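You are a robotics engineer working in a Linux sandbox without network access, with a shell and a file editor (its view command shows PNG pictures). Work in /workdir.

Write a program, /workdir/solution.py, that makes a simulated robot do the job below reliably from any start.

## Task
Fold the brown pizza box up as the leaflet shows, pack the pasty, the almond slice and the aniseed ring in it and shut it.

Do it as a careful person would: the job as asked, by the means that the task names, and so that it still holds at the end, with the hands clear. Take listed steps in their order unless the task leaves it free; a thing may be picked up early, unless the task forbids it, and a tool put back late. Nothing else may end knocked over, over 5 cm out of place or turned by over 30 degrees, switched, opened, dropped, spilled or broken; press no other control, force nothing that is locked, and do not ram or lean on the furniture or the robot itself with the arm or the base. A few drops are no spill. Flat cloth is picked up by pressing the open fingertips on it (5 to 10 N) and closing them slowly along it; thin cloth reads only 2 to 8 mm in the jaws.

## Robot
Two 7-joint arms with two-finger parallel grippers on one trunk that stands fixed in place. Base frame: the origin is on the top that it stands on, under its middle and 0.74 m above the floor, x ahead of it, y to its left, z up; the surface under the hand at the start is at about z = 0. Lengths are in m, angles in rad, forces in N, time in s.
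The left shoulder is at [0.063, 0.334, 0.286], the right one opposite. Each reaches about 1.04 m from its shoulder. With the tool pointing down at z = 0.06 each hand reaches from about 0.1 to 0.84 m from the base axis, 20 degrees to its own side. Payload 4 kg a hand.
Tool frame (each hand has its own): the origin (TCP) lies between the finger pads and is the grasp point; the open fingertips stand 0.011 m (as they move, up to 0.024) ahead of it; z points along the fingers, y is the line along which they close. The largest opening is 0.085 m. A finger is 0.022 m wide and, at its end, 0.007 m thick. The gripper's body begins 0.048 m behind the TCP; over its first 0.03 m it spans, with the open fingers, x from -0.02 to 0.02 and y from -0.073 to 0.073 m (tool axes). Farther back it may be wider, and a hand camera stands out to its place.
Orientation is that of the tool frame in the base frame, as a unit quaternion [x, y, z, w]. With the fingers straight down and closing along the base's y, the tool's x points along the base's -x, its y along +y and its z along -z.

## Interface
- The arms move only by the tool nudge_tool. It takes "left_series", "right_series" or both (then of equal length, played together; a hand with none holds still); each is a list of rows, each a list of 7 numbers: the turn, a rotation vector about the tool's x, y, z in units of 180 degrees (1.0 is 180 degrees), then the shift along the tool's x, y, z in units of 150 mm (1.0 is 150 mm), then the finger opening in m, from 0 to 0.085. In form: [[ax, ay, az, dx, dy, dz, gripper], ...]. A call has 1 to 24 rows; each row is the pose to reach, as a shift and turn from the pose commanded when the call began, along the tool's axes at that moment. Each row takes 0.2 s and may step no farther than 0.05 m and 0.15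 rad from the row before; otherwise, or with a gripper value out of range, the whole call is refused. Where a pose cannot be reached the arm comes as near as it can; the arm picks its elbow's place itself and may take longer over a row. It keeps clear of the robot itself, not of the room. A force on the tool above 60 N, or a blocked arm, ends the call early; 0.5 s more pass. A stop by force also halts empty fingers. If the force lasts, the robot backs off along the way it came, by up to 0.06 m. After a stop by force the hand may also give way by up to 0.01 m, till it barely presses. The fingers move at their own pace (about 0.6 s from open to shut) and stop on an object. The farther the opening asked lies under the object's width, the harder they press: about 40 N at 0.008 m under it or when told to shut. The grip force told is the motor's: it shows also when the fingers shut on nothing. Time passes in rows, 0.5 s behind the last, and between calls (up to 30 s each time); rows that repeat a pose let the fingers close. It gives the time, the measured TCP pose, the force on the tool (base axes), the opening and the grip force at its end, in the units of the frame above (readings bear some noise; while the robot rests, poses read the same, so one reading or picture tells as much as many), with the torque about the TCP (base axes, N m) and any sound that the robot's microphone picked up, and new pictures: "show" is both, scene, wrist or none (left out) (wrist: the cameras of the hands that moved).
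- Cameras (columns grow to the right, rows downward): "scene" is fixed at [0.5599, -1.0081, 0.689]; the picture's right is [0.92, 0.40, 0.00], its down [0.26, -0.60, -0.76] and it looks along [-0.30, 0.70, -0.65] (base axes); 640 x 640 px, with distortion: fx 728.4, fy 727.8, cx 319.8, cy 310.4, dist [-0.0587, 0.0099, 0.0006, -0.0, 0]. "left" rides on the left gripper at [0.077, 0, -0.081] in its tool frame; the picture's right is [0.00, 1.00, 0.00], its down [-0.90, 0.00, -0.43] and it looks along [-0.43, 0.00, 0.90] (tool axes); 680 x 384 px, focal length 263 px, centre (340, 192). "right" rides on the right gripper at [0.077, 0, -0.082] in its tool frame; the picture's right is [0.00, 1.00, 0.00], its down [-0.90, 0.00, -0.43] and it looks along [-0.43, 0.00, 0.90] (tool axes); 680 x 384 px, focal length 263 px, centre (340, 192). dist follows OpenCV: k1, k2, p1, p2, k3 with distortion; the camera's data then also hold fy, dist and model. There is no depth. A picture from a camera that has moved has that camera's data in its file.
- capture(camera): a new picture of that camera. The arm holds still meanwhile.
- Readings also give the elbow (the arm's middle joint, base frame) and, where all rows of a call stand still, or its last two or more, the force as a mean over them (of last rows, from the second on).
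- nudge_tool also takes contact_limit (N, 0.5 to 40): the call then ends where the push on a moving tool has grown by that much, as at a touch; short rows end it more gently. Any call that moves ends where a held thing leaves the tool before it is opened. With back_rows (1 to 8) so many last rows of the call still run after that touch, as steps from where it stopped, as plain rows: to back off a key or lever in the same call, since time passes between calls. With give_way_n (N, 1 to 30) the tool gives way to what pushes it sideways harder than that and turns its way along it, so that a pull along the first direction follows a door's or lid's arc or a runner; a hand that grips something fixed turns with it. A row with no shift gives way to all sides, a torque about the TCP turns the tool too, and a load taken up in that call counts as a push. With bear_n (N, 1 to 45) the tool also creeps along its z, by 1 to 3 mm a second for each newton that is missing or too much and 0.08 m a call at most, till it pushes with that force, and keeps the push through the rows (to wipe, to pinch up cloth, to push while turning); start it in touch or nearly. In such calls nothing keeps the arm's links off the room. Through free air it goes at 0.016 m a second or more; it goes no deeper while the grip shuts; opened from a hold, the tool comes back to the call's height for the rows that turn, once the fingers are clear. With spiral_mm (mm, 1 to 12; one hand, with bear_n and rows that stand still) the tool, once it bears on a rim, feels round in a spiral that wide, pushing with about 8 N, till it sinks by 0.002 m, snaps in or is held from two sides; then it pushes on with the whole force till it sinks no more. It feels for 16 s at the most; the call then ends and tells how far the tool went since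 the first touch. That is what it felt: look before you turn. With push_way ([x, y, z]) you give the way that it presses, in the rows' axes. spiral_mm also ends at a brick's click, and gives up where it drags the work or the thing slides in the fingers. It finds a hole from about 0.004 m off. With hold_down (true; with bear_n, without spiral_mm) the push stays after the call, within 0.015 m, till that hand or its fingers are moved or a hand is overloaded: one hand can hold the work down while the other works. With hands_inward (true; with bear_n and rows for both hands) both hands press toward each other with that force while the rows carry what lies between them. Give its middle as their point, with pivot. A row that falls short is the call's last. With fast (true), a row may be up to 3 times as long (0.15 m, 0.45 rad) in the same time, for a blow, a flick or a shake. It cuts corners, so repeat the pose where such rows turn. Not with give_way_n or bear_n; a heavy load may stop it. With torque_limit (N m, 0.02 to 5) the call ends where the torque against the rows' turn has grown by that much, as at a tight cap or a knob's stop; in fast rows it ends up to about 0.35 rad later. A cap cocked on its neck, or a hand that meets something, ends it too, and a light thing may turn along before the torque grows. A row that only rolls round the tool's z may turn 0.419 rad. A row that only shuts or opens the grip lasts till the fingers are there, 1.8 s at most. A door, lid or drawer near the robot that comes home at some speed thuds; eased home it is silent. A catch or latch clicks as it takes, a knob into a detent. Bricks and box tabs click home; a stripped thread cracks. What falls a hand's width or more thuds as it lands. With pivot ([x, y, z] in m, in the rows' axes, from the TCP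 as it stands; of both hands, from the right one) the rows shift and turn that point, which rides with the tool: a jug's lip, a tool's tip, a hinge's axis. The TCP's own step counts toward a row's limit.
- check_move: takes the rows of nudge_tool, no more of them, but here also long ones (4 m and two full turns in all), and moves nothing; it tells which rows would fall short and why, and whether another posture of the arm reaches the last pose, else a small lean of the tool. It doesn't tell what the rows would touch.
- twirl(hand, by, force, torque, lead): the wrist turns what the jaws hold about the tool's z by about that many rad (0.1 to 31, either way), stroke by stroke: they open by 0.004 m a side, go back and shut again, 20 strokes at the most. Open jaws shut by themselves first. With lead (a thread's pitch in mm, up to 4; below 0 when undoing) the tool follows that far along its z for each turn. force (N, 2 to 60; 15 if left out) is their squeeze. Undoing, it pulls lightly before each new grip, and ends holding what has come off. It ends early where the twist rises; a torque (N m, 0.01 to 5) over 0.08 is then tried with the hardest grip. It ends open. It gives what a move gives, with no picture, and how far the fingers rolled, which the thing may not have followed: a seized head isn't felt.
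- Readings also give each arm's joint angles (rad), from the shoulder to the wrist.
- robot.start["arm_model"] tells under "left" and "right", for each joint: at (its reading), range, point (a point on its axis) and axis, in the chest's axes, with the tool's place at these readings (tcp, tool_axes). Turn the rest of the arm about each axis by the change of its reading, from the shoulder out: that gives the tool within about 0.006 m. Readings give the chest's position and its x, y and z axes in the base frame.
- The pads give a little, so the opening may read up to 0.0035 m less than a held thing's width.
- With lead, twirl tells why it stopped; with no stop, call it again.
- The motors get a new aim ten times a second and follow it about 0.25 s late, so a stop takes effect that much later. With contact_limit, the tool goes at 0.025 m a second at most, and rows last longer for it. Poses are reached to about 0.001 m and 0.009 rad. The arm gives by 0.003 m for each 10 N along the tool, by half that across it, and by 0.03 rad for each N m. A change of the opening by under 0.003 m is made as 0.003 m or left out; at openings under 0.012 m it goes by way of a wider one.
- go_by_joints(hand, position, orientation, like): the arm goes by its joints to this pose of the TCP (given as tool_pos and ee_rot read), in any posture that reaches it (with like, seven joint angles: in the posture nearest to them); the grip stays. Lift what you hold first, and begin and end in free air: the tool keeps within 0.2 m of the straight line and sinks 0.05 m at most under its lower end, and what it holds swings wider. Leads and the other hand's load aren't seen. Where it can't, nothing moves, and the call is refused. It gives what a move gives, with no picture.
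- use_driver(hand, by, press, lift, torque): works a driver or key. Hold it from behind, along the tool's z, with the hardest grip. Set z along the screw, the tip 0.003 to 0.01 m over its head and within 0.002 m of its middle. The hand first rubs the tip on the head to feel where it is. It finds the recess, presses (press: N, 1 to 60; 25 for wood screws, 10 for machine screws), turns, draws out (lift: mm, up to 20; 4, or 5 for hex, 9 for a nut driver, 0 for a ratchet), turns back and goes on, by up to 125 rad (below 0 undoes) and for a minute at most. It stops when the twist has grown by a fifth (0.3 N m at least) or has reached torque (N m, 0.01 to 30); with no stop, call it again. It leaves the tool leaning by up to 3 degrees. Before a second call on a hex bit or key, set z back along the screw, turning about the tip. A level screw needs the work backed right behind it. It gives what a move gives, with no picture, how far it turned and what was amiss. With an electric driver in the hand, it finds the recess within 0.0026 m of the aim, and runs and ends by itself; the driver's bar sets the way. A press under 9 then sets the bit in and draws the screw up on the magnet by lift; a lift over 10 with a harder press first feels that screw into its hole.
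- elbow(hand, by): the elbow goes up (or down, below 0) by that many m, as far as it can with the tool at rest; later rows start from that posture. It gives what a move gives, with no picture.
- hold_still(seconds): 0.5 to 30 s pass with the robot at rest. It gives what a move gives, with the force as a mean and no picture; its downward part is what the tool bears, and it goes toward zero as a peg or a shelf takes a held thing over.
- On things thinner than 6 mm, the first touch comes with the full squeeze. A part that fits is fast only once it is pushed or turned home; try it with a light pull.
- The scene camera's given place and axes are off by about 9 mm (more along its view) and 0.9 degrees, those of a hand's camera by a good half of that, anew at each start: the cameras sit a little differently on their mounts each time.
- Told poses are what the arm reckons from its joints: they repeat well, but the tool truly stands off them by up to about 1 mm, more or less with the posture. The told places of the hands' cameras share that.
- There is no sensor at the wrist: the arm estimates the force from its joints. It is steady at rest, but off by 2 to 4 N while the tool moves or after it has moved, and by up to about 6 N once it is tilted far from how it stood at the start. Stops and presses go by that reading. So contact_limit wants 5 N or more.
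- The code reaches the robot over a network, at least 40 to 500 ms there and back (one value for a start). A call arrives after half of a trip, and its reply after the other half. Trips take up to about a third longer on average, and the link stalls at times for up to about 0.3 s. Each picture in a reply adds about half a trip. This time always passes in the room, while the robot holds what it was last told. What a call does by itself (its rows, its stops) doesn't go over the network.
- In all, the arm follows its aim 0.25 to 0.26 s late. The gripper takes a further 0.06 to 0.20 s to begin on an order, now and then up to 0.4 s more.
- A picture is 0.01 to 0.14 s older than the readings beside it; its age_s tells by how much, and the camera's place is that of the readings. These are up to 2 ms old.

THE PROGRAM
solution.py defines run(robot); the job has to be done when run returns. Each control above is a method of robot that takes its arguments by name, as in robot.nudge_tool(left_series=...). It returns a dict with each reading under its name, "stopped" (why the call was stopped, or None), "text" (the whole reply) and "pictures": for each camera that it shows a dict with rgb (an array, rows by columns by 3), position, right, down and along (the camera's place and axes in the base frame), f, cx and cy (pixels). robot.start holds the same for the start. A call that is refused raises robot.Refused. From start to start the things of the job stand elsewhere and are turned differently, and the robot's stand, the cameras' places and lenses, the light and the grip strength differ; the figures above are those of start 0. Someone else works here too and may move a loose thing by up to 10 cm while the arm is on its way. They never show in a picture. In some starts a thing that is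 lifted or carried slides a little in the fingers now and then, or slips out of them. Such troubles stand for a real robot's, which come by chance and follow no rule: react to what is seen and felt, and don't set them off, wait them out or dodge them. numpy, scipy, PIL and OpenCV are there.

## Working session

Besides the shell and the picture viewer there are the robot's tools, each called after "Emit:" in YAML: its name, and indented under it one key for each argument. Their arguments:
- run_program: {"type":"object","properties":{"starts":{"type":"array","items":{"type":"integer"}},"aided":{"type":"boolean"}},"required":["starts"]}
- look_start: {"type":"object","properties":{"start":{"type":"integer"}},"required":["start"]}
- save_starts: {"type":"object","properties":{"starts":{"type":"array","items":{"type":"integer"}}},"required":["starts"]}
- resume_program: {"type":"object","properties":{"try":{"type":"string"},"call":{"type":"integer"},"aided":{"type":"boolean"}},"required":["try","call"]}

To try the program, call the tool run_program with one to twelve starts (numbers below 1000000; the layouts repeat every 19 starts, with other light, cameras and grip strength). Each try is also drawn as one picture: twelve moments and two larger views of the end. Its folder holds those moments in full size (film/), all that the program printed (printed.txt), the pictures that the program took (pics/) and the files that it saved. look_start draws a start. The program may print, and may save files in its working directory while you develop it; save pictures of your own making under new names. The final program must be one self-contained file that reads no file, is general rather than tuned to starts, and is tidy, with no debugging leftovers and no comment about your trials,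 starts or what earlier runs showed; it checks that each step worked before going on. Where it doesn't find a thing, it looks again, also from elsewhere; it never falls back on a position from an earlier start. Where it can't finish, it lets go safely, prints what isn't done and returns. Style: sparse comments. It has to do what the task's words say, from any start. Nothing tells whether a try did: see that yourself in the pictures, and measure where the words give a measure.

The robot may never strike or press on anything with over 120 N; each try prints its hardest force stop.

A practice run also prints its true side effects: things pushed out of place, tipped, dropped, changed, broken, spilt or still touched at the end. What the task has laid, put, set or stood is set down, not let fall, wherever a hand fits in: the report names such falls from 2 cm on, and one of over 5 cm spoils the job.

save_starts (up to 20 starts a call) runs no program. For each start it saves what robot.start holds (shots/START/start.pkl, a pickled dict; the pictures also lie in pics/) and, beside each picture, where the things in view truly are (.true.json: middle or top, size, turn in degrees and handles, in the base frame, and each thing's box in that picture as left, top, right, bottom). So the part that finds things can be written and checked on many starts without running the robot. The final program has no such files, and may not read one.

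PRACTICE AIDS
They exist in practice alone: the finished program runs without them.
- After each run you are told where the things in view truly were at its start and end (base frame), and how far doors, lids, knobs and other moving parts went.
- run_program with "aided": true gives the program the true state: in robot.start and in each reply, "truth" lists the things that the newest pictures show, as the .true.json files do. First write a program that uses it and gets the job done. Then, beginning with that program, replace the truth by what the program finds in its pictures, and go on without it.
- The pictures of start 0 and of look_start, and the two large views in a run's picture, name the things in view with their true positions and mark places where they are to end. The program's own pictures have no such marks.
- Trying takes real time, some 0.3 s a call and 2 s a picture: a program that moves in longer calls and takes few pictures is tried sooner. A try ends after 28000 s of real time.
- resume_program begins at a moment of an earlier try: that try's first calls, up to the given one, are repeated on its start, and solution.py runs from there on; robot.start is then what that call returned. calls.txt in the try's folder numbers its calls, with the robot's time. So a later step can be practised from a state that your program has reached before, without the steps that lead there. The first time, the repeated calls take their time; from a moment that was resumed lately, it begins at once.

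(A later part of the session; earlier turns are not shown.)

Emit:
run_program:
  starts: [2,5,6,7,8,9,10,11,12,13,16,17]
  aided: true

```text
start 2: the program ran to its end; ended at 904 s after 443 calls; force stops 0; side effects: none; picture: runs/054_start2/film.png
truly, at the start (base frame, m): brown pizza box middle [0.301, -0.355, 0.002], turned 60.0 degrees; pasty middle [0.693, -0.457, 0.023], turned 125.0 degrees; brown pizza box inside top [0.3, -0.354, 0.003], turned 60.0 degrees; almond slice middle [0.624, -0.505, 0.023], turned 125.0 degrees; aniseed ring middle [0.555, -0.553, 0.022], turned 125.0 degrees; brown pizza box leaflet middle [0.495, -0.156, 0.133], turned -54.0 degrees; brown pizza box left front ear middle [0.346, -0.502, 0.002], turned to 0.0 degrees (shut 90.0, open 0.0); brown pizza box inner wall middle [0.436, -0.432, 0.002], turned to 0.0 degrees (shut 90.0, open 0.0); brown pizza box wall top middle [0.417, -0.421, 0.002], turned to 0.0 degrees (shut 90.0, open 0.0); brown pizza box front wall middle [0.397, -0.41, 0.002], turned to -0.0 degrees (shut 90.0, open 0.0); brown pizza box right back ear middle [0.258, -0.209, 0.002], turned to 0.0 degrees (shut 90.0, open 0.0); baking board middle [0.624, -0.505, 0.006], turned 125.0 degrees; brown pizza box right side middle [0.354, -0.263, 0.002], turned to 0.0 degrees (shut 90.0, open 0.0); brown pizza box right lid wing middle [0.159, -0.162, 0.002], turned to 0.0 degrees (shut 90.0, open 0.0); brown pizza box left side middle [0.249, -0.447, 0.002], turned to 0.0 degrees (shut 90.0, open 0.0); brown pizza box right front ear middle [0.45, -0.319, 0.002], turned to 0.0 degrees (shut 90.0, open 0.0)
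truly, at the end (base frame, m): brown pizza box middle [0.303, -0.494, 0.002], turned 5.0 degrees; pasty middle [0.693, -0.457, 0.023], turned 125.0 degrees; brown pizza box inside top [0.303, -0.492, 0.003], turned 5.0 degrees; almond slice middle [0.624, -0.505, 0.023], turned 125.0 degrees; aniseed ring middle [0.555, -0.553, 0.022], turned 125.0 degrees; brown pizza box lid flap middle [0.291, -0.351, 0.2], turned to 94.5 degrees (shut 90.0, open 0.0); brown pizza box right lid wing middle [0.383, -0.359, 0.119], turned to 52.4 degrees (shut 90.0, open 0.0); brown pizza box lid middle [0.291, -0.357, 0.113], turned to 29.9 degrees (shut 90.0, open 0.0); brown pizza box left lid wing middle [0.201, -0.375, 0.119], turned to 50.5 degrees (shut 90.0, open 0.0); brown pizza box wall top middle [0.31, -0.582, 0.04], turned to 87.2 degrees (shut 90.0, open 0.0); brown pizza box inner wall middle [0.31, -0.578, 0.021], turned to 91.8 degrees (shut 90.0, open 0.0); brown pizza box right side middle [0.389, -0.487, 0.021], turned to 89.9 degrees (shut 90.0, open 0.0); brown pizza box front wall middle [0.311, -0.586, 0.021], turned to 89.2 degrees (shut 90.0, open 0.0); brown pizza box left side middle [0.217, -0.501, 0.021], turned to 90.0 degrees (shut 90.0, open 0.0); brown pizza box right back ear middle [0.36, -0.399, 0.02], turned to 85.9 degrees (shut 90.0, open 0.0); brown pizza box back wall middle [0.294, -0.39, 0.015], turned to 46.6 degrees (shut 90.0, open 0.0)
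truly, parts that move: brown pizza box left front ear turns from 90 (shut) to 0 (open) degrees: 0 at the start, -69.5 to 147.2 on the way, 89.5 at the end; brown pizza box inner wall turns from 90 (shut) to 0 (open) degrees: 0 at the start, 0 to 108.6 on the way, 91.8 at the end; brown pizza box wall top turns from 90 (shut) to 0 (open) degrees: 0 at the start, 0 to 88.7 on the way, 87.2 at the end; brown pizza box front wall turns from 90 (shut) to 0 (open) degrees: -0 at the start, -0 to 90.7 on the way, 89.2 at the end; brown pizza box right back ear turns from 90 (shut) to 0 (open) degrees: 0 at the start, -73 to 146.8 on the way, 85.9 at the end; brown pizza box right side turns from 90 (shut) to 0 (open) degrees: 0 at the start, 0 to 158.8 on the way, 89.9 at the end; brown pizza box right lid wing turns from 90 (shut) to 0 (open) degrees: 0 at the start, 0 to 104.1 on the way, 52.4 at the end; brown pizza box left side turns from 90 (shut) to 0 (open) degrees: 0 at the start, 0 to 157.7 on the way, 90 at the end
Stopped: a pastry is not in sight. Not done: pack the pastries, shut the box.

start 5: the program ran to its end; ended at 1290 s after 544 calls; force stops 0; side effects: none; picture: runs/054_start5/film.png
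truly, at the start (base frame, m): brown pizza box middle [0.317, -0.361, 0.002], turned 72.0 degrees; pasty middle [0.584, -0.481, 0.023], turned 150.0 degrees; brown pizza box inside top [0.315, -0.361, 0.003], turned 72.0 degrees; almond slice middle [0.543, -0.554, 0.023], turned 150.0 degrees; aniseed ring middle [0.5, -0.627, 0.022], turned 150.0 degrees; brown pizza box leaflet middle [0.501, -0.121, 0.133], turned -32.0 degrees; baking board middle [0.543, -0.554, 0.006], turned 150.0 degrees; brown pizza box left front ear middle [0.391, -0.496, 0.002], turned to 0.0 degrees (shut 90.0, open 0.0); brown pizza box right front ear middle [0.456, -0.295, 0.002], turned to 0.0 degrees (shut 90.0, open 0.0); brown pizza box right side middle [0.35, -0.261, 0.002], turned to 0.0 degrees (shut 90.0, open 0.0); brown pizza box inner wall middle [0.465, -0.409, 0.002], turned to 0.0 degrees (shut 90.0, open 0.0); brown pizza box wall top middle [0.444, -0.402, 0.002], turned to 0.0 degrees (shut 90.0, open 0.0); brown pizza box left side middle [0.285, -0.462, 0.002], turned to 0.0 degrees (shut 90.0, open 0.0); brown pizza box front wall middle [0.423, -0.395, 0.002], turned to -0.0 degrees (shut 90.0, open 0.0); brown pizza box right back ear middle [0.245, -0.227, 0.002], turned to 0.0 degrees (shut 90.0, open 0.0)
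truly, at the end (base frame, m): brown pizza box inside top [0.346, -0.347, 0.003], turned 59.0 degrees; brown pizza box left lid wing middle [0.303, -0.418, 0.023], turned to 86.9 degrees (shut 90.0, open 0.0); brown pizza box left side middle [0.303, -0.422, 0.021], turned to 89.0 degrees (shut 90.0, open 0.0); brown pizza box wall top middle [0.424, -0.393, 0.04], turned to 90.0 degrees (shut 90.0, open 0.0); brown pizza box lid middle [0.343, -0.345, 0.037], turned to 91.1 degrees (shut 90.0, open 0.0); brown pizza box front wall middle [0.426, -0.394, 0.021], turned to 89.2 degrees (shut 90.0, open 0.0); brown pizza box lid flap middle [0.416, -0.388, 0.02], turned to 93.4 degrees (shut 90.0, open 0.0); brown pizza box leaflet middle [0.501, -0.121, 0.133], turned -32.0 degrees; brown pizza box back wall middle [0.269, -0.301, 0.021], turned to 90.5 degrees (shut 90.0, open 0.0); baking board middle [0.543, -0.554, 0.006], turned 150.0 degrees; brown pizza box right side middle [0.392, -0.273, 0.021], turned to 89.0 degrees (shut 90.0, open 0.0)
truly, parts that move: brown pizza box left front ear turns from 90 (shut) to 0 (open) degrees: 0 at the start, -68.1 to 145.1 on the way, 89.5 at the end; brown pizza box right front ear turns from 90 (shut) to 0 (open) degrees: 0 at the start, -70.6 to 144.9 on the way, 89.5 at the end; brown pizza box right side turns from 90 (shut) to 0 (open) degrees: 0 at the start, 0 to 158.1 on the way, 89 at the end; brown pizza box inner wall turns from 90 (shut) to 0 (open) degrees: 0 at the start, 0 to 108.2 on the way, 89 at the end; brown pizza box wall top turns from 90 (shut) to 0 (open) degrees: 0 at the start, 0 to 90.7 on the way, 90 at the end; brown pizza box left side turns from 90 (shut) to 0 (open) degrees: 0 at the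 start, 0 to 157.3 on the way, 89 at the end; brown pizza box front wall turns from 90 (shut) to 0 (open) degrees: -0 at the start, -0 to 90.7 on the way, 89.2 at the end; brown pizza box right back ear turns from 90 (shut) to 0 (open) degrees: 0 at the start, -70.6 to 145.9 on the way, 89.8 at the end

start 6: the program ran to its end; ended at 975 s after 505 calls; force stops 0; side effects: none; picture: runs/054_start6/film.png
truly, at the start (base frame, m): brown pizza box middle [0.305, -0.368, 0.002], turned 72.0 degrees; pasty middle [0.598, -0.534, 0.023], turned 118.0 degrees; brown pizza box inside top [0.303, -0.368, 0.003], turned 72.0 degrees; almond slice middle [0.524, -0.573, 0.023], turned 118.0 degrees; aniseed ring middle [0.449, -0.613, 0.022], turned 118.0 degrees; baking board middle [0.524, -0.573, 0.006], turned 118.0 degrees; brown pizza box left front ear middle [0.378, -0.503, 0.002], turned to 0.0 degrees (shut 90.0, open 0.0); brown pizza box leaflet middle [0.475, -0.11, 0.133], turned -34.0 degrees; brown pizza box inner wall middle [0.452, -0.416, 0.002], turned to 0.0 degrees (shut 90.0, open 0.0); brown pizza box wall top middle [0.431, -0.41, 0.002], turned to 0.0 degrees (shut 90.0, open 0.0); brown pizza box front wall middle [0.41, -0.403, 0.002], turned to -0.0 degrees (shut 90.0, open 0.0); brown pizza box left side middle [0.272, -0.469, 0.002], turned to 0.0 degrees (shut 90.0, open 0.0); brown pizza box right front ear middle [0.444, -0.303, 0.002], turned to 0.0 degrees (shut 90.0, open 0.0); brown pizza box right side middle [0.338, -0.268, 0.002], turned to 0.0 degrees (shut 90.0, open 0.0); brown pizza box right back ear middle [0.233, -0.234, 0.002], turned to 0.0 degrees (shut 90.0, open 0.0); brown pizza box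 left back ear middle [0.167, -0.434, 0.002], turned to 0.0 degrees (shut 90.0, open 0.0)
truly, at the end (base frame, m): brown pizza box middle [0.366, -0.368, 0.002], turned -66.0 degrees; brown pizza box inside top [0.368, -0.368, 0.003], turned -66.0 degrees; brown pizza box wall top middle [0.285, -0.404, 0.04], turned to 88.8 degrees (shut 90.0, open 0.0); brown pizza box right front ear middle [0.311, -0.462, 0.021], turned to 89.5 degrees (shut 90.0, open 0.0); brown pizza box right lid wing middle [0.402, -0.443, 0.023], turned to 86.9 degrees (shut 90.0, open 0.0); brown pizza box right side middle [0.401, -0.447, 0.021], turned to 89.1 degrees (shut 90.0, open 0.0); brown pizza box lid middle [0.37, -0.366, 0.037], turned to 91.0 degrees (shut 90.0, open 0.0); brown pizza box inner wall middle [0.289, -0.403, 0.021], turned to 90.2 degrees (shut 90.0, open 0.0); brown pizza box front wall middle [0.282, -0.406, 0.021], turned to 89.2 degrees (shut 90.0, open 0.0); brown pizza box back wall middle [0.449, -0.331, 0.021], turned to 90.7 degrees (shut 90.0, open 0.0); brown pizza box leaflet middle [0.475, -0.11, 0.133], turned -34.0 degrees; brown pizza box left side middle [0.331, -0.289, 0.021], turned to 89.4 degrees (shut 90.0, open 0.0); baking board middle [0.524, -0.573, 0.006], turned 118.0 degrees
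truly, parts that move: brown pizza box left front ear turns from 90 (shut) to 0 (open) degrees: 0 at the start, -66.3 to 146.3 on the way, 89.5 at the end; brown pizza box inner wall turns from 90 (shut) to 0 (open) degrees: 0 at the start, 0 to 108.1 on the way, 90.2 at the end; brown pizza box wall top turns from 90 (shut) to 0 (open) degrees: 0 at the start, 0 to 97 on the way, 88.8 at the end; brown pizza box front wall turns from 90 (shut) to 0 (open) degrees: -0 at the start, -0 to 90.7 on the way, 89.2 at the end; brown pizza box left side turns from 90 (shut) to 0 (open) degrees: 0 at the start, 0 to 156.8 on the way, 89.4 at the end; brown pizza box right front ear turns from 90 (shut) to 0 (open) degrees: 0 at the start, -70.5 to 145.3 on the way, 89.5 at the end; brown pizza box right side turns from 90 (shut) to 0 (open) degrees: 0 at the start, 0 to 158.1 on the way, 89.1 at the end; brown pizza box right back ear turns from 90 (shut) to 0 (open) degrees: 0 at the start, -70.5 to 146.1 on the way, 89.1 at the end

start 7: the program ran to its end; ended at 1409 s after 542 calls; force stops 0; side effects: none; picture: runs/054_start7/film.png
truly, at the start (base frame, m): brown pizza box middle [0.275, -0.311, 0.002], turned 42.0 degrees; pasty middle [0.37, -0.621, 0.023], turned -44.0 degrees; brown pizza box inside top [0.274, -0.31, 0.003], turned 42.0 degrees; almond slice middle [0.428, -0.561, 0.023], turned -44.0 degrees; aniseed ring middle [0.488, -0.5, 0.022], turned -44.0 degrees; brown pizza box leaflet middle [0.46, -0.114, 0.133], turned -61.0 degrees; baking board middle [0.428, -0.561, 0.006], turned -44.0 degrees; brown pizza box inner wall middle [0.379, -0.426, 0.002], turned to 0.0 degrees (shut 90.0, open 0.0); brown pizza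 box wall top middle [0.364, -0.41, 0.002], turned to 0.0 degrees (shut 90.0, open 0.0); brown pizza box left front ear middle [0.272, -0.465, 0.002], turned to 0.0 degrees (shut 90.0, open 0.0); brown pizza box front wall middle [0.349, -0.393, 0.002], turned to -0.0 degrees (shut 90.0, open 0.0); brown pizza box right side middle [0.353, -0.24, 0.002], turned to 0.0 degrees (shut 90.0, open 0.0); brown pizza box right back ear middle [0.279, -0.159, 0.002], turned to 0.0 degrees (shut 90.0, open 0.0); brown pizza box right front ear middle [0.428, -0.323, 0.002], turned to 0.0 degrees (shut 90.0, open 0.0); brown pizza box left side middle [0.197, -0.383, 0.002], turned to 0.0 degrees (shut 90.0, open 0.0); brown pizza box right lid wing middle [0.199, -0.085, 0.002], turned to 0.0 degrees (shut 90.0, open 0.0)
truly, at the end (base frame, m): brown pizza box middle [0.271, -0.269, 0.002], turned -54.0 degrees; pasty middle [0.303, -0.243, 0.014], turned 126.0 degrees; brown pizza box inside top [0.273, -0.268, 0.003], turned -54.0 degrees; almond slice middle [0.227, -0.274, 0.014], turned 126.0 degrees; aniseed ring middle [0.27, -0.32, 0.013], turned -34.0 degrees; brown pizza box left lid wing middle [0.324, -0.117, 0.117], turned to 49.0 degrees (shut 90.0, open 0.0); brown pizza box lid flap middle [0.393, -0.18, 0.198], turned to 94.4 degrees (shut 90.0, open 0.0); brown pizza box right lid wing middle [0.432, -0.265, 0.117], turned to 49.3 degrees (shut 90.0, open 0.0); baking board middle [0.428, -0.561, 0.006], turned -44.0 degrees; brown pizza box lid middle [0.386, -0.185, 0.112], turned to 28.9 degrees (shut 90.0, open 0.0); brown pizza box leaflet middle [0.46, -0.114, 0.133], turned -61.0 degrees; brown pizza box right side middle [0.322, -0.339, 0.021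], turned to 89.3 degrees (shut 90.0, open 0.0); brown pizza box wall top middle [0.2, -0.321, 0.04], turned to 86.3 degrees (shut 90.0, open 0.0); brown pizza box inner wall middle [0.203, -0.319, 0.021], turned to 92.6 degrees (shut 90.0, open 0.0); brown pizza box front wall middle [0.197, -0.323, 0.021], turned to 89.2 degrees (shut 90.0, open 0.0); brown pizza box left back ear middle [0.305, -0.164, 0.021], turned to 85.3 degrees (shut 90.0, open 0.0)
truly, parts that move: brown pizza box inner wall turns from 90 (shut) to 0 (open) degrees: 0 at the start, 0 to 108.9 on the way, 92.6 at the end; brown pizza box wall top turns from 90 (shut) to 0 (open) degrees: 0 at the start, 0 to 88.2 on the way, 86.3 at the end; brown pizza box left front ear turns from 90 (shut) to 0 (open) degrees: 0 at the start, -33.3 to 142.8 on the way, 89.5 at the end; brown pizza box front wall turns from 90 (shut) to 0 (open) degrees: -0 at the start, -0 to 91.1 on the way, 89.2 at the end; brown pizza box right side turns from 90 (shut) to 0 (open) degrees: 0 at the start, 0 to 154 on the way, 89.3 at the end; brown pizza box right back ear turns from 90 (shut) to 0 (open) degrees: 0 at the start, -57 to 145.5 on the way, 85.1 at the end; brown pizza box right front ear turns from 90 (shut) to 0 (open) degrees: 0 at the start, -57 to 144.9 on the way, 89.5 at the end; brown pizza box left side turns from 90 (shut) to 0 (open) degrees: 0 at the start, 0 to 147.6 on the way, 89.5 at the end
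Stopped: the box is not in sight. Not done: shut the box.

start 8: the program ran to its end; ended at 992 s after 478 calls; force stops 0; side effects: none; picture: runs/054_start8/film.png
truly, at the start (base frame, m): brown pizza box middle [0.294, -0.369, 0.002], turned 44.0 degrees; pasty middle [0.387, -0.618, 0.023], turned -46.0 degrees; brown pizza box inside top [0.293, -0.368, 0.003], turned 44.0 degrees; almond slice middle [0.447, -0.56, 0.023], turned -46.0 degrees; aniseed ring middle [0.509, -0.502, 0.022], turned -46.0 degrees; brown pizza box leaflet middle [0.339, -0.033, 0.133], turned -33.0 degrees; brown pizza box inner wall middle [0.402, -0.481, 0.002], turned to 0.0 degrees (shut 90.0, open 0.0); brown pizza box wall top middle [0.387, -0.465, 0.002], turned to 0.0 degrees (shut 90.0, open 0.0); brown pizza box front wall middle [0.371, -0.449, 0.002], turned to -0.0 degrees (shut 90.0, open 0.0); baking board middle [0.447, -0.56, 0.006], turned -46.0 degrees; brown pizza box right front ear middle [0.448, -0.377, 0.002], turned to 0.0 degrees (shut 90.0, open 0.0); brown pizza box left front ear middle [0.296, -0.523, 0.002], turned to 0.0 degrees (shut 90.0, open 0.0); brown pizza box right side middle [0.37, -0.296, 0.002], turned to 0.0 degrees (shut 90.0, open 0.0); brown pizza box left side middle [0.218, -0.443, 0.002], turned to 0.0 degrees (shut 90.0, open 0.0); brown pizza box right back ear middle [0.294, -0.217, 0.002], turned to 0.0 degrees (shut 90.0, open 0.0); brown pizza box right lid wing middle [0.212, -0.145, 0.002], turned to 0.0 degrees (shut 90.0, open 0.0)
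truly, at the end (base frame, m): brown pizza box inside top [0.371, -0.344, 0.003], turned 87.0 degrees; brown pizza box leaflet middle [0.339, -0.033, 0.133], turned -33.0 degrees; brown pizza box left lid wing middle [0.366, -0.427, 0.023], turned to 86.9 degrees (shut 90.0, open 0.0); brown pizza box left side middle [0.368, -0.431, 0.021], turned to 89.4 degrees (shut 90.0, open 0.0); brown pizza box lid middle [0.368, -0.344, 0.037], turned to 91.1 degrees (shut 90.0, open 0.0); brown pizza box wall top middle [0.461, -0.348, 0.04], turned to 88.1 degrees (shut 90.0, open 0.0); brown pizza box inner wall middle [0.457, -0.348, 0.021], turned to 90.8 degrees (shut 90.0, open 0.0); brown pizza box lid flap middle [0.453, -0.348, 0.02], turned to 91.8 degrees (shut 90.0, open 0.0); brown pizza box back wall middle [0.281, -0.34, 0.021], turned to 90.6 degrees (shut 90.0, open 0.0); brown pizza box front wall middle [0.464, -0.349, 0.021], turned to 89.2 degrees (shut 90.0, open 0.0); baking board middle [0.447, -0.56, 0.006], turned -46.0 degrees; brown pizza box right side middle [0.377, -0.258, 0.021], turned to 89.7 degrees (shut 90.0, open 0.0)
truly, parts that move: brown pizza box inner wall turns from 90 (shut) to 0 (open) degrees: 0 at the start, 0 to 108.5 on the way, 90.8 at the end; brown pizza box wall top turns from 90 (shut) to 0 (open) degrees: 0 at the start, 0 to 89.3 on the way, 88.1 at the end; brown pizza box front wall turns from 90 (shut) to 0 (open) degrees: -0 at the start, -0 to 90.7 on the way, 89.2 at the end; brown pizza box right front ear turns from 90 (shut) to 0 (open) degrees: 0 at the start, -71.9 to 143.3 on the way, 89.5 at the end; brown pizza box left front ear turns from 90 (shut) to 0 (open) degrees: 0 at the start, -69.7 to 145.2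 on the way, 89.5 at the end; brown pizza box right side turns from 90 (shut) to 0 (open) degrees: 0 at the start, 0 to 158.5 on the way, 89.7 at the end; brown pizza box left side turns from 90 (shut) to 0 (open) degrees: 0 at the start, 0 to 157.8 on the way, 89.4 at the end; brown pizza box right back ear turns from 90 (shut) to 0 (open) degrees: 0 at the start, -71.9 to 148.6 on the way, 89.1 at the end

start 9: the program ran to its end; ended at 1053 s after 491 calls; force stops 0; side effects: none; picture: runs/054_start9/film.png
truly, at the start (base frame, m): brown pizza box middle [0.176, -0.214, 0.002], turned 34.0 degrees; pasty middle [0.452, -0.436, 0.023], turned 148.0 degrees; brown pizza box inside top [0.175, -0.213, 0.003], turned 34.0 degrees; almond slice middle [0.408, -0.507, 0.023], turned 148.0 degrees; aniseed ring middle [0.362, -0.579, 0.022], turned 148.0 degrees; brown pizza box leaflet middle [0.482, -0.092, 0.133], turned -45.0 degrees; baking board middle [0.408, -0.507, 0.006], turned 148.0 degrees; brown pizza box inner wall middle [0.262, -0.343, 0.002], turned to 0.0 degrees (shut 90.0, open 0.0); brown pizza box wall top middle [0.25, -0.325, 0.002], turned to 0.0 degrees (shut 90.0, open 0.0); brown pizza box right side middle [0.263, -0.155, 0.002], turned to 0.0 degrees (shut 90.0, open 0.0); brown pizza box right front ear middle [0.325, -0.248, 0.002], turned to 0.0 degrees (shut 90.0, open 0.0); brown pizza box front wall middle [0.237, -0.306, 0.002], turned to -0.0 degrees (shut 90.0, open 0.0); brown pizza box right back ear middle [0.202, -0.064, 0.002], turned to 0.0 degrees (shut 90.0, open 0.0)
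truly, at the end (base frame, m): brown pizza box middle [0.25, -0.366, 0.002], turned 16.0 degrees; pasty middle [0.236, -0.323, 0.014], turned -167.0 degrees; brown pizza box inside top [0.25, -0.365, 0.003], turned 16.0 degrees; almond slice middle [0.225, -0.404, 0.014], turned -165.0 degrees; aniseed ring middle [0.362, -0.579, 0.022], turned 148.0 degrees; brown pizza box lid flap middle [0.209, -0.221, 0.198], turned to 94.7 degrees (shut 90.0, open 0.0); brown pizza box wall top middle [0.274, -0.452, 0.04], turned to 83.6 degrees (shut 90.0, open 0.0); brown pizza box right lid wing middle [0.302, -0.215, 0.118], turned to 50.1 degrees (shut 90.0, open 0.0); brown pizza box front wall middle [0.275, -0.455, 0.021], turned to 89.2 degrees (shut 90.0, open 0.0); baking board middle [0.408, -0.507, 0.006], turned 148.0 degrees; brown pizza box right side middle [0.334, -0.343, 0.021], turned to 89.9 degrees (shut 90.0, open 0.0); brown pizza box lid middle [0.212, -0.23, 0.113], turned to 27.0 degrees (shut 90.0, open 0.0); brown pizza box left lid wing middle [0.127, -0.265, 0.118], turned to 50.4 degrees (shut 90.0, open 0.0); brown pizza box leaflet middle [0.482, -0.092, 0.133], turned -45.0 degrees; brown pizza box left side middle [0.167, -0.39, 0.021], turned to 90.1 degrees (shut 90.0, open 0.0); brown pizza box right back ear middle [0.288, -0.262, 0.02], turned to 86.0 degrees (shut 90.0, open 0.0)
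truly, parts that move: brown pizza box inner wall turns from 90 (shut) to 0 (open) degrees: 0 at the start, 0 to 108.8 on the way, 95.2 at the end; brown pizza box wall top turns from 90 (shut) to 0 (open) degrees: 0 at the start, 0 to 83.7 on the way, 83.6 at the end; brown pizza box right side turns from 90 (shut) to 0 (open) degrees: 0 at the start, 0 to 158 on the way, 89.9 at the end; brown pizza box right front ear turns from 90 (shut) to 0 (open) degrees: 0 at the start, -70.3 to 144.9 on the way, 89.5 at the end; brown pizza box front wall turns from 90 (shut) to 0 (open) degrees: -0 at the start, -0 to 90.7 on the way, 89.2 at the end; brown pizza box right back ear turns from 90 (shut) to 0 (open) degrees: 0 at the start, -70.3 to 145 on the way, 86 at the end; brown pizza box right lid wing turns from 90 (shut) to 0 (open) degrees: 0 at the start, 0 to 99.7 on the way, 50.1 at the end; brown pizza box left front ear turns from 90 (shut) to 0 (open) degrees: 0 at the start, -71.5 to 147.1 on the way, 89.5 at the end
Stopped: the aniseed ring has moved. Not done: pack the pastries, shut the box.

start 10: the program ran to its end; ended at 1154 s after 544 calls; force stops 0; side effects: none; picture: runs/054_start10/film.png
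truly, at the start (base frame, m): brown pizza box middle [0.169, 0.058, 0.002], turned -14.0 degrees; pasty middle [0.374, -0.266, 0.023], turned 99.0 degrees; brown pizza box inside top [0.169, 0.06, 0.003], turned -14.0 degrees; almond slice middle [0.292, -0.278, 0.023], turned 99.0 degrees; aniseed ring middle [0.208, -0.291, 0.022], turned 99.0 degrees; brown pizza box leaflet middle [0.454, 0.055, 0.133], turned -103.0 degrees; brown pizza box right side middle [0.271, 0.032, 0.002], turned to 0.0 degrees (shut 90.0, open 0.0); brown pizza box right back ear middle [0.298, 0.139, 0.002], turned to 0.0 degrees (shut 90.0, open 0.0); brown pizza box right front ear middle [0.243, -0.076, 0.002], turned to 0.0 degrees (shut 90.0, open 0.0)
truly, at the end (base frame, m): brown pizza box middle [0.259, 0.252, 0.002], turned -28.0 degrees; pasty middle [0.274, 0.291, 0.014], turned -28.0 degrees; brown pizza box inside top [0.26, 0.253, 0.003], turned -28.0 degrees; almond slice middle [0.208, 0.242, 0.014], turned -28.0 degrees; aniseed ring middle [0.208, -0.291, 0.022], turned 99.0 degrees; brown pizza box lid flap middle [0.33, 0.384, 0.198], turned to 95.5 degrees (shut 90.0, open 0.0); brown pizza box leaflet middle [0.451, 0.094, 0.133], turned -109.0 degrees; brown pizza box right lid wing middle [0.402, 0.325, 0.118], turned to 45.8 degrees (shut 90.0, open 0.0); brown pizza box wall top middle [0.217, 0.174, 0.04], turned to 88.4 degrees (shut 90.0, open 0.0); brown pizza box lid middle [0.326, 0.377, 0.112], turned to 28.2 degrees (shut 90.0, open 0.0); brown pizza box right side middle [0.335, 0.211, 0.021], turned to 89.6 degrees (shut 90.0, open 0.0); brown pizza box front wall middle [0.215, 0.171, 0.021], turned to 89.2 degrees (shut 90.0, open 0.0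); brown pizza box left lid wing middle [0.24, 0.413, 0.118], turned to 43.1 degrees (shut 90.0, open 0.0); brown pizza box right back ear middle [0.359, 0.3, 0.021], turned to 85.5 degrees (shut 90.0, open 0.0); brown pizza box left side middle [0.182, 0.293, 0.021], turned to 89.7 degrees (shut 90.0, open 0.0); brown pizza box back wall middle [0.308, 0.344, 0.015], turned to 46.1 degrees (shut 90.0, open 0.0)
truly, parts that move: brown pizza box right side turns from 90 (shut) to 0 (open) degrees: 0 at the start, 0 to 156.5 on the way, 89.6 at the end; brown pizza box right back ear turns from 90 (shut) to 0 (open) degrees: 0 at the start, -65.1 to 143.5 on the way, 85.5 at the end; brown pizza box right front ear turns from 90 (shut) to 0 (open) degrees: 0 at the start, -65.1 to 145.1 on the way, 89.5 at the end; brown pizza box right lid wing turns from 90 (shut) to 0 (open) degrees: 0 at the start, 0 to 92.3 on the way, 45.8 at the end; brown pizza box back wall turns from 90 (shut) to 0 (open) degrees: -0 at the start, -0 to 91 on the way, 46.1 at the end; brown pizza box lid turns from 90 (shut) to 0 (open) degrees: 0 at the start, -0.3 to 76.5 on the way, 28.2 at the end; brown pizza box left back ear turns from 90 (shut) to 0 (open) degrees: 0 at the start, -69 to 145.2 on the way, 85.6 at the end; brown pizza box lid flap turns from 90 (shut) to 0 (open) degrees: 0 at the start, -0.1 to 164.5 on the way, 95.5 at the end
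Stopped: the aniseed ring has moved. Not done: pack the pastries, shut the box.

start 11: the program ran to its end; ended at 1073 s after 497 calls; force stops 0; side effects: none; picture: runs/054_start11/film.png
truly, at the start (base frame, m): brown pizza box middle [0.263, -0.429, 0.002], turned 18.0 degrees; pasty middle [0.459, -0.672, 0.023], turned -24.0 degrees; brown pizza box inside top [0.263, -0.427, 0.003], turned 18.0 degrees; almond slice middle [0.492, -0.596, 0.023], turned -24.0 degrees; aniseed ring middle [0.526, -0.518, 0.022], turned -24.0 degrees; baking board middle [0.492, -0.596, 0.006], turned -24.0 degrees; brown pizza box leaflet middle [0.573, -0.255, 0.133], turned -39.0 degrees; brown pizza box right front ear middle [0.397, -0.503, 0.002], turned to 0.0 degrees (shut 90.0, open 0.0); brown pizza box inner wall middle [0.31, -0.576, 0.002], turned to 0.0 degrees (shut 90.0, open 0.0); brown pizza box wall top middle [0.303, -0.556, 0.002], turned to 0.0 degrees (shut 90.0, open 0.0); brown pizza box front wall middle [0.297, -0.534, 0.002], turned to -0.0 degrees (shut 90.0, open 0.0); brown pizza box right lid wing middle [0.289, -0.191, 0.002], turned to 0.0 degrees (shut 90.0, open 0.0); brown pizza box right side middle [0.364, -0.397, 0.002], turned to 0.0 degrees (shut 90.0, open 0.0); brown pizza box left front ear middle [0.196, -0.567, 0.002], turned to 0.0 degrees (shut 90.0, open 0.0); brown pizza box right back ear middle [0.331, -0.292, 0.002], turned to 0.0 degrees (shut 90.0, open 0.0); brown pizza box lid flap middle [0.168, -0.126, 0.002], turned to 0.0 degrees (shut 90.0, open 0.0)
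truly, at the end (base frame, m): brown pizza box middle [0.25, -0.266, 0.002], turned -55.0 degrees; brown pizza box inside top [0.251, -0.265, 0.003], turned -55.0 degrees; brown pizza box right front ear middle [0.214, -0.369, 0.021], turned to 89.5 degrees (shut 90.0, open 0.0); brown pizza box right side middle [0.3, -0.337, 0.021], turned to 89.3 degrees (shut 90.0, open 0.0); brown pizza box right lid wing middle [0.299, -0.332, 0.022], turned to 86.9 degrees (shut 90.0, open 0.0); baking board middle [0.492, -0.596, 0.006], turned -24.0 degrees; brown pizza box wall top middle [0.177, -0.317, 0.04], turned to 90.3 degrees (shut 90.0, open 0.0); brown pizza box lid middle [0.253, -0.264, 0.036], turned to 91.6 degrees (shut 90.0, open 0.0); brown pizza box front wall middle [0.175, -0.319, 0.021], turned to 89.2 degrees (shut 90.0, open 0.0); brown pizza box inner wall middle [0.18, -0.315, 0.021], turned to 88.7 degrees (shut 90.0, open 0.0); brown pizza box lid flap middle [0.184, -0.312, 0.018], turned to 94.5 degrees (shut 90.0, open 0.0); brown pizza box right back ear middle [0.359, -0.268, 0.021], turned to 90.0 degrees (shut 90.0, open 0.0)
truly, parts that move: brown pizza box right front ear turns from 90 (shut) to 0 (open) degrees: 0 at the start, -47.2 to 142 on the way, 89.5 at the end; brown pizza box inner wall turns from 90 (shut) to 0 (open) degrees: 0 at the start, 0 to 108.5 on the way, 88.7 at the end; brown pizza box wall top turns from 90 (shut) to 0 (open) degrees: 0 at the start, 0 to 92.1 on the way, 90.3 at the end; brown pizza box front wall turns from 90 (shut) to 0 (open) degrees: -0 at the start, -0 to 90.9 on the way, 89.2 at the end; brown pizza box right lid wing turns from 90 (shut) to 0 (open) degrees: 0 at the start, 0 to 101.8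 on the way, 86.9 at the end; brown pizza box right side turns from 90 (shut) to 0 (open) degrees: 0 at the start, 0 to 151.3 on the way, 89.3 at the end; brown pizza box left front ear turns from 90 (shut) to 0 (open) degrees: 0 at the start, -63.6 to 146.3 on the way, 89.5 at the end; brown pizza box right back ear turns from 90 (shut) to 0 (open) degrees: 0 at the start, -47.2 to 146.1 on the way, 90 at the end

start 12: the program ran to its end; ended at 977 s after 442 calls; force stops 0; side effects: none; picture: runs/054_start12/film.png
truly, at the start (base frame, m): brown pizza box middle [0.313, -0.437, 0.002], turned 66.0 degrees; pasty middle [0.52, -0.545, 0.023], turned 160.0 degrees; brown pizza box inside top [0.311, -0.437, 0.003], turned 66.0 degrees; almond slice middle [0.492, -0.623, 0.023], turned 160.0 degrees; aniseed ring middle [0.463, -0.703, 0.022], turned 160.0 degrees; baking board middle [0.492, -0.623, 0.006], turned 160.0 degrees; brown pizza box left front ear middle [0.373, -0.579, 0.002], turned to 0.0 degrees (shut 90.0, open 0.0); brown pizza box leaflet middle [0.591, -0.23, 0.133], turned -54.0 degrees; brown pizza box inner wall middle [0.455, -0.5, 0.002], turned to 0.0 degrees (shut 90.0, open 0.0); brown pizza box wall top middle [0.435, -0.491, 0.002], turned to 0.0 degrees (shut 90.0, open 0.0); brown pizza box front wall middle [0.414, -0.482, 0.002], turned to -0.0 degrees (shut 90.0, open 0.0); brown pizza box left side middle [0.27, -0.534, 0.002], turned to 0.0 degrees (shut 90.0, open 0.0); brown pizza box right front ear middle [0.457, -0.386, 0.002], turned to 0.0 degrees (shut 90.0, open 0.0); brown pizza box left back ear middle [0.17, -0.49, 0.002], turned to 0.0 degrees (shut 90.0, open 0.0); brown pizza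 box right side middle [0.355, -0.341, 0.002], turned to 0.0 degrees (shut 90.0, open 0.0); brown pizza box back wall middle [0.211, -0.393, 0.002], turned to -0.0 degrees (shut 90.0, open 0.0)
truly, at the end (base frame, m): brown pizza box inside top [0.373, -0.335, 0.003], turned 83.0 degrees; brown pizza box left lid wing middle [0.362, -0.417, 0.023], turned to 87.0 degrees (shut 90.0, open 0.0); brown pizza box left side middle [0.364, -0.421, 0.021], turned to 89.5 degrees (shut 90.0, open 0.0); brown pizza box lid middle [0.37, -0.335, 0.037], turned to 90.9 degrees (shut 90.0, open 0.0); brown pizza box wall top middle [0.462, -0.346, 0.04], turned to 88.6 degrees (shut 90.0, open 0.0); brown pizza box back wall middle [0.284, -0.324, 0.021], turned to 90.5 degrees (shut 90.0, open 0.0); baking board middle [0.492, -0.623, 0.006], turned 160.0 degrees; brown pizza box lid flap middle [0.454, -0.345, 0.021], turned to 92.8 degrees (shut 90.0, open 0.0); brown pizza box inner wall middle [0.458, -0.345, 0.021], turned to 90.3 degrees (shut 90.0, open 0.0); brown pizza box front wall middle [0.466, -0.346, 0.021], turned to 89.2 degrees (shut 90.0, open 0.0)
truly, parts that move: brown pizza box left front ear turns from 90 (shut) to 0 (open) degrees: 0 at the start, -68.2 to 145.6 on the way, 89.5 at the end; brown pizza box inner wall turns from 90 (shut) to 0 (open) degrees: 0 at the start, 0 to 108.7 on the way, 90.3 at the end; brown pizza box wall top turns from 90 (shut) to 0 (open) degrees: 0 at the start, 0 to 90.7 on the way, 88.6 at the end; brown pizza box front wall turns from 90 (shut) to 0 (open) degrees: -0 at the start, -0 to 90.7 on the way, 89.2 at the end; brown pizza box left side turns from 90 (shut) to 0 (open) degrees: 0 at the start, 0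 to 157.3 on the way, 89.5 at the end; brown pizza box right front ear turns from 90 (shut) to 0 (open) degrees: 0 at the start, -67.9 to 145.7 on the way, 89.5 at the end; brown pizza box left back ear turns from 90 (shut) to 0 (open) degrees: 0 at the start, -68.2 to 147.2 on the way, 89.8 at the end; brown pizza box right side turns from 90 (shut) to 0 (open) degrees: 0 at the start, 0 to 157.3 on the way, 89.6 at the end

start 13: the program ran to its end; ended at 1297 s after 514 calls; force stops 0; side effects: none; picture: runs/054_start13/film.png
truly, at the start (base frame, m): brown pizza box middle [0.275, -0.416, 0.002], turned 19.0 degrees; pasty middle [0.527, -0.6, 0.023], turned -44.0 degrees; brown pizza box inside top [0.274, -0.415, 0.003], turned 19.0 degrees; almond slice middle [0.584, -0.54, 0.023], turned -44.0 degrees; aniseed ring middle [0.643, -0.479, 0.022], turned -44.0 degrees; brown pizza box leaflet middle [0.442, -0.115, 0.133], turned -51.0 degrees; brown pizza box right front ear middle [0.411, -0.488, 0.002], turned to 0.0 degrees (shut 90.0, open 0.0); baking board middle [0.584, -0.54, 0.006], turned -44.0 degrees; brown pizza box right side middle [0.375, -0.382, 0.002], turned to 0.0 degrees (shut 90.0, open 0.0); brown pizza box front wall middle [0.31, -0.521, 0.002], turned to -0.0 degrees (shut 90.0, open 0.0); brown pizza box wall top middle [0.318, -0.542, 0.002], turned to 0.0 degrees (shut 90.0, open 0.0); brown pizza box inner wall middle [0.325, -0.563, 0.002], turned to 0.0 degrees (shut 90.0, open 0.0); brown pizza box right lid wing middle [0.295, -0.178, 0.002], turned to 0.0 degrees (shut 90.0, open 0.0); brown pizza box right back ear middle [0.339, -0.278, 0.002], turned to 0.0 degrees (shut 90.0, open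 0.0); brown pizza box left front ear middle [0.211, -0.556, 0.002], turned to 0.0 degrees (shut 90.0, open 0.0); brown pizza box lid flap middle [0.172, -0.116, 0.002], turned to 0.0 degrees (shut 90.0, open 0.0)
truly, at the end (base frame, m): brown pizza box inside top [0.373, -0.394, 0.003], turned 73.0 degrees; brown pizza box lid middle [0.371, -0.393, 0.037], turned to 90.8 degrees (shut 90.0, open 0.0); brown pizza box wall top middle [0.459, -0.421, 0.04], turned to 85.5 degrees (shut 90.0, open 0.0); brown pizza box left lid wing middle [0.348, -0.473, 0.023], turned to 86.9 degrees (shut 90.0, open 0.0); brown pizza box left side middle [0.349, -0.477, 0.021], turned to 89.4 degrees (shut 90.0, open 0.0); brown pizza box lid flap middle [0.451, -0.418, 0.021], turned to 94.8 degrees (shut 90.0, open 0.0); brown pizza box inner wall middle [0.456, -0.42, 0.021], turned to 93.4 degrees (shut 90.0, open 0.0); brown pizza box front wall middle [0.463, -0.422, 0.021], turned to 89.2 degrees (shut 90.0, open 0.0); brown pizza box back wall middle [0.288, -0.367, 0.021], turned to 90.6 degrees (shut 90.0, open 0.0); brown pizza box right side middle [0.401, -0.311, 0.021], turned to 89.0 degrees (shut 90.0, open 0.0); brown pizza box leaflet middle [0.442, -0.115, 0.133], turned -51.0 degrees; baking board middle [0.584, -0.54, 0.006], turned -44.0 degrees
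truly, parts that move: brown pizza box right front ear turns from 90 (shut) to 0 (open) degrees: 0 at the start, -73.4 to 143.1 on the way, 89.5 at the end; brown pizza box right side turns from 90 (shut) to 0 (open) degrees: 0 at the start, 0 to 159 on the way, 89 at the end; brown pizza box front wall turns from 90 (shut) to 0 (open) degrees: -0 at the start, -0 to 90.7 on the way, 89.2 at the end; brown pizza box wall top turns from 90 (shut) to 0 (open) degrees: 0 at the start, 0 to 90.3 on the way, 85.5 at the end; brown pizza box inner wall turns from 90 (shut) to 0 (open) degrees: 0 at the start, 0 to 108.2 on the way, 93.4 at the end; brown pizza box right lid wing turns from 90 (shut) to 0 (open) degrees: 0 at the start, 0 to 101.6 on the way, 86.8 at the end; brown pizza box right back ear turns from 90 (shut) to 0 (open) degrees: 0 at the start, -73.4 to 144.3 on the way, 88.9 at the end; brown pizza box left front ear turns from 90 (shut) to 0 (open) degrees: 0 at the start, -68.3 to 144.9 on the way, 89.5 at the end

start 16: the program ran to its end; ended at 1360 s after 562 calls; force stops 0; side effects: none; picture: runs/054_start16/film.png
truly, at the start (base frame, m): brown pizza box middle [0.189, -0.168, 0.002], turned 20.0 degrees; pasty middle [0.276, -0.525, 0.023], turned -41.0 degrees; brown pizza box inside top [0.188, -0.166, 0.003], turned 20.0 degrees; almond slice middle [0.331, -0.462, 0.023], turned -41.0 degrees; aniseed ring middle [0.386, -0.398, 0.022], turned -41.0 degrees; brown pizza box leaflet middle [0.442, -0.05, 0.133], turned -55.0 degrees; brown pizza box right side middle [0.288, -0.132, 0.002], turned to 0.0 degrees (shut 90.0, open 0.0); brown pizza box right back ear middle [0.25, -0.029, 0.002], turned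 to 0.0 degrees (shut 90.0, open 0.0); brown pizza box right front ear middle [0.326, -0.237, 0.002], turned to 0.0 degrees (shut 90.0, open 0.0); brown pizza box right lid wing middle [0.205, 0.071, 0.002], turned to 0.0 degrees (shut 90.0, open 0.0); baking board middle [0.331, -0.462, 0.006], turned -41.0 degrees; brown pizza box back wall middle [0.151, -0.064, 0.002], turned to -0.0 degrees (shut 90.0, open 0.0); brown pizza box front wall middle [0.226, -0.272, 0.002], turned to -0.0 degrees (shut 90.0, open 0.0); brown pizza box lid middle [0.115, 0.036, 0.002], turned to 0.0 degrees (shut 90.0, open 0.0); brown pizza box wall top middle [0.234, -0.293, 0.002], turned to 0.0 degrees (shut 90.0, open 0.0); brown pizza box inner wall middle [0.241, -0.314, 0.002], turned to 0.0 degrees (shut 90.0, open 0.0)
truly, at the end (base frame, m): brown pizza box middle [0.218, -0.198, 0.002], turned -33.0 degrees; brown pizza box inside top [0.219, -0.197, 0.003], turned -33.0 degrees; brown pizza box leaflet middle [0.442, -0.05, 0.133], turned -55.0 degrees; baking board middle [0.331, -0.462, 0.006], turned -41.0 degrees; brown pizza box left back ear middle [0.212, -0.089, 0.02], turned to 89.9 degrees (shut 90.0, open 0.0); brown pizza box back wall middle [0.268, -0.122, 0.021], turned to 90.6 degrees (shut 90.0, open 0.0); brown pizza box right side middle [0.291, -0.246, 0.021], turned to 89.6 degrees (shut 90.0, open 0.0); brown pizza box right lid wing middle [0.289, -0.242, 0.022], turned to 87.0 degrees (shut 90.0, open 0.0); brown pizza box left lid wing middle [0.15, -0.151, 0.022], turned to 87.0 degrees (shut 90.0, open 0.0); brown pizza box lid middle [0.221, -0.195, 0.036], turned to 91.6 degrees (shut 90.0, open 0.0); brown pizza box left side middle [0.146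, -0.151, 0.021], turned to 89.8 degrees (shut 90.0, open 0.0); brown pizza box wall top middle [0.17, -0.272, 0.04], turned to 84.5 degrees (shut 90.0, open 0.0); brown pizza box front wall middle [0.168, -0.275, 0.021], turned to 89.2 degrees (shut 90.0, open 0.0); brown pizza box inner wall middle [0.172, -0.269, 0.022], turned to 94.4 degrees (shut 90.0, open 0.0)
truly, parts that move: brown pizza box right side turns from 90 (shut) to 0 (open) degrees: 0 at the start, 0 to 158.6 on the way, 89.6 at the end; brown pizza box right back ear turns from 90 (shut) to 0 (open) degrees: 0 at the start, -72.1 to 146 on the way, 88.9 at the end; brown pizza box right front ear turns from 90 (shut) to 0 (open) degrees: 0 at the start, -72.1 to 146.6 on the way, 89.5 at the end; brown pizza box right lid wing turns from 90 (shut) to 0 (open) degrees: 0 at the start, 0 to 100.3 on the way, 87 at the end; brown pizza box back wall turns from 90 (shut) to 0 (open) degrees: -0 at the start, -0.9 to 90.7 on the way, 90.6 at the end; brown pizza box front wall turns from 90 (shut) to 0 (open) degrees: -0 at the start, -0 to 90.7 on the way, 89.2 at the end; brown pizza box lid turns from 90 (shut) to 0 (open) degrees: 0 at the start, -0.4 to 91.6 on the way, 91.6 at the end; brown pizza box wall top turns from 90 (shut) to 0 (open) degrees: 0 at the start, 0 to 88.6 on the way, 84.5 at the end

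start 17: the program ran to its end; ended at 713 s after 334 calls; force stops 0; side effects: none; picture: runs/054_start17/film.png
truly, at the start (base frame, m): brown pizza box middle [0.06, -0.16, 0.002], turned -5.0 degrees; pasty middle [0.356, -0.493, 0.023], turned 82.0 degrees; brown pizza box inside top [0.06, -0.158, 0.003], turned -5.0 degrees; almond slice middle [0.273, -0.482, 0.023], turned 82.0 degrees; aniseed ring middle [0.189, -0.471, 0.022], turned 82.0 degrees; brown pizza box leaflet middle [0.412, -0.047, 0.133], turned -89.0 degrees; baking board middle [0.273, -0.482, 0.006], turned 82.0 degrees; brown pizza box right back ear middle [0.174, -0.059, 0.002], turned to 0.0 degrees (shut 90.0, open 0.0)
truly, at the end (base frame, m): brown pizza box middle [0.253, 0.306, 0.002], turned -34.0 degrees; pasty middle [0.356, -0.493, 0.023], turned 82.0 degrees; brown pizza box inside top [0.254, 0.307, 0.003], turned -34.0 degrees; almond slice middle [0.273, -0.482, 0.023], turned 82.0 degrees; aniseed ring middle [0.189, -0.471, 0.022], turned 82.0 degrees; brown pizza box leaflet middle [0.412, -0.047, 0.133], turned -89.0 degrees; brown pizza box inner wall middle [0.194, 0.219, 0.048], turned to 36.6 degrees (shut 90.0, open 0.0); brown pizza box right front ear middle [0.255, 0.197, 0.02], turned to 86.8 degrees (shut 90.0, open 0.0); baking board middle [0.273, -0.482, 0.006], turned 82.0 degrees; brown pizza box wall top middle [0.187, 0.208, 0.032], turned to 53.8 degrees (shut 90.0, open 0.0); brown pizza box right side middle [0.325, 0.257, 0.021], turned to 90.7 degrees (shut 90.0, open 0.0); brown pizza box front wall middle [0.194, 0.219, 0.015], turned to 44.1 degrees (shut 90.0, open 0.0); brown pizza box left front ear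 middle [0.151, 0.267, 0.02], turned to 87.0 degrees (shut 90.0, open 0.0); brown pizza box right back ear middle [0.358, 0.345, 0.02], turned to 82.5 degrees (shut 90.0, open 0.0); brown pizza box left side middle [0.182, 0.355, 0.021], turned to 90.9 degrees (shut 90.0, open 0.0)
truly, parts that move: brown pizza box right back ear turns from 90 (shut) to 0 (open) degrees: 0 at the start, -68.1 to 143.4 on the way, 82.5 at the end; brown pizza box right lid wing turns from 90 (shut) to 0 (open) degrees: 0 at the start, 0 to 0 on the way, 0 at the end; brown pizza box lid flap turns from 90 (shut) to 0 (open) degrees: 0 at the start, 0 to 0 on the way, 0 at the end; brown pizza box lid turns from 90 (shut) to 0 (open) degrees: 0 at the start, -0.4 to 0.2 on the way, -0.3 at the end; brown pizza box back wall turns from 90 (shut) to 0 (open) degrees: -0 at the start, -0.4 to 0.4 on the way, 0.3 at the end; brown pizza box left back ear turns from 90 (shut) to 0 (open) degrees: 0 at the start, -70.3 to 147.2 on the way, 84.6 at the end; brown pizza box left lid wing turns from 90 (shut) to 0 (open) degrees: 0 at the start, 0 to 0.2 on the way, 0.2 at the end; brown pizza box left side turns from 90 (shut) to 0 (open) degrees: 0 at the start, 0 to 158 on the way, 90.9 at the end
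Stopped: could not roll in the front wall. Not done: fold the box, pack the pastries, shut the box.
```

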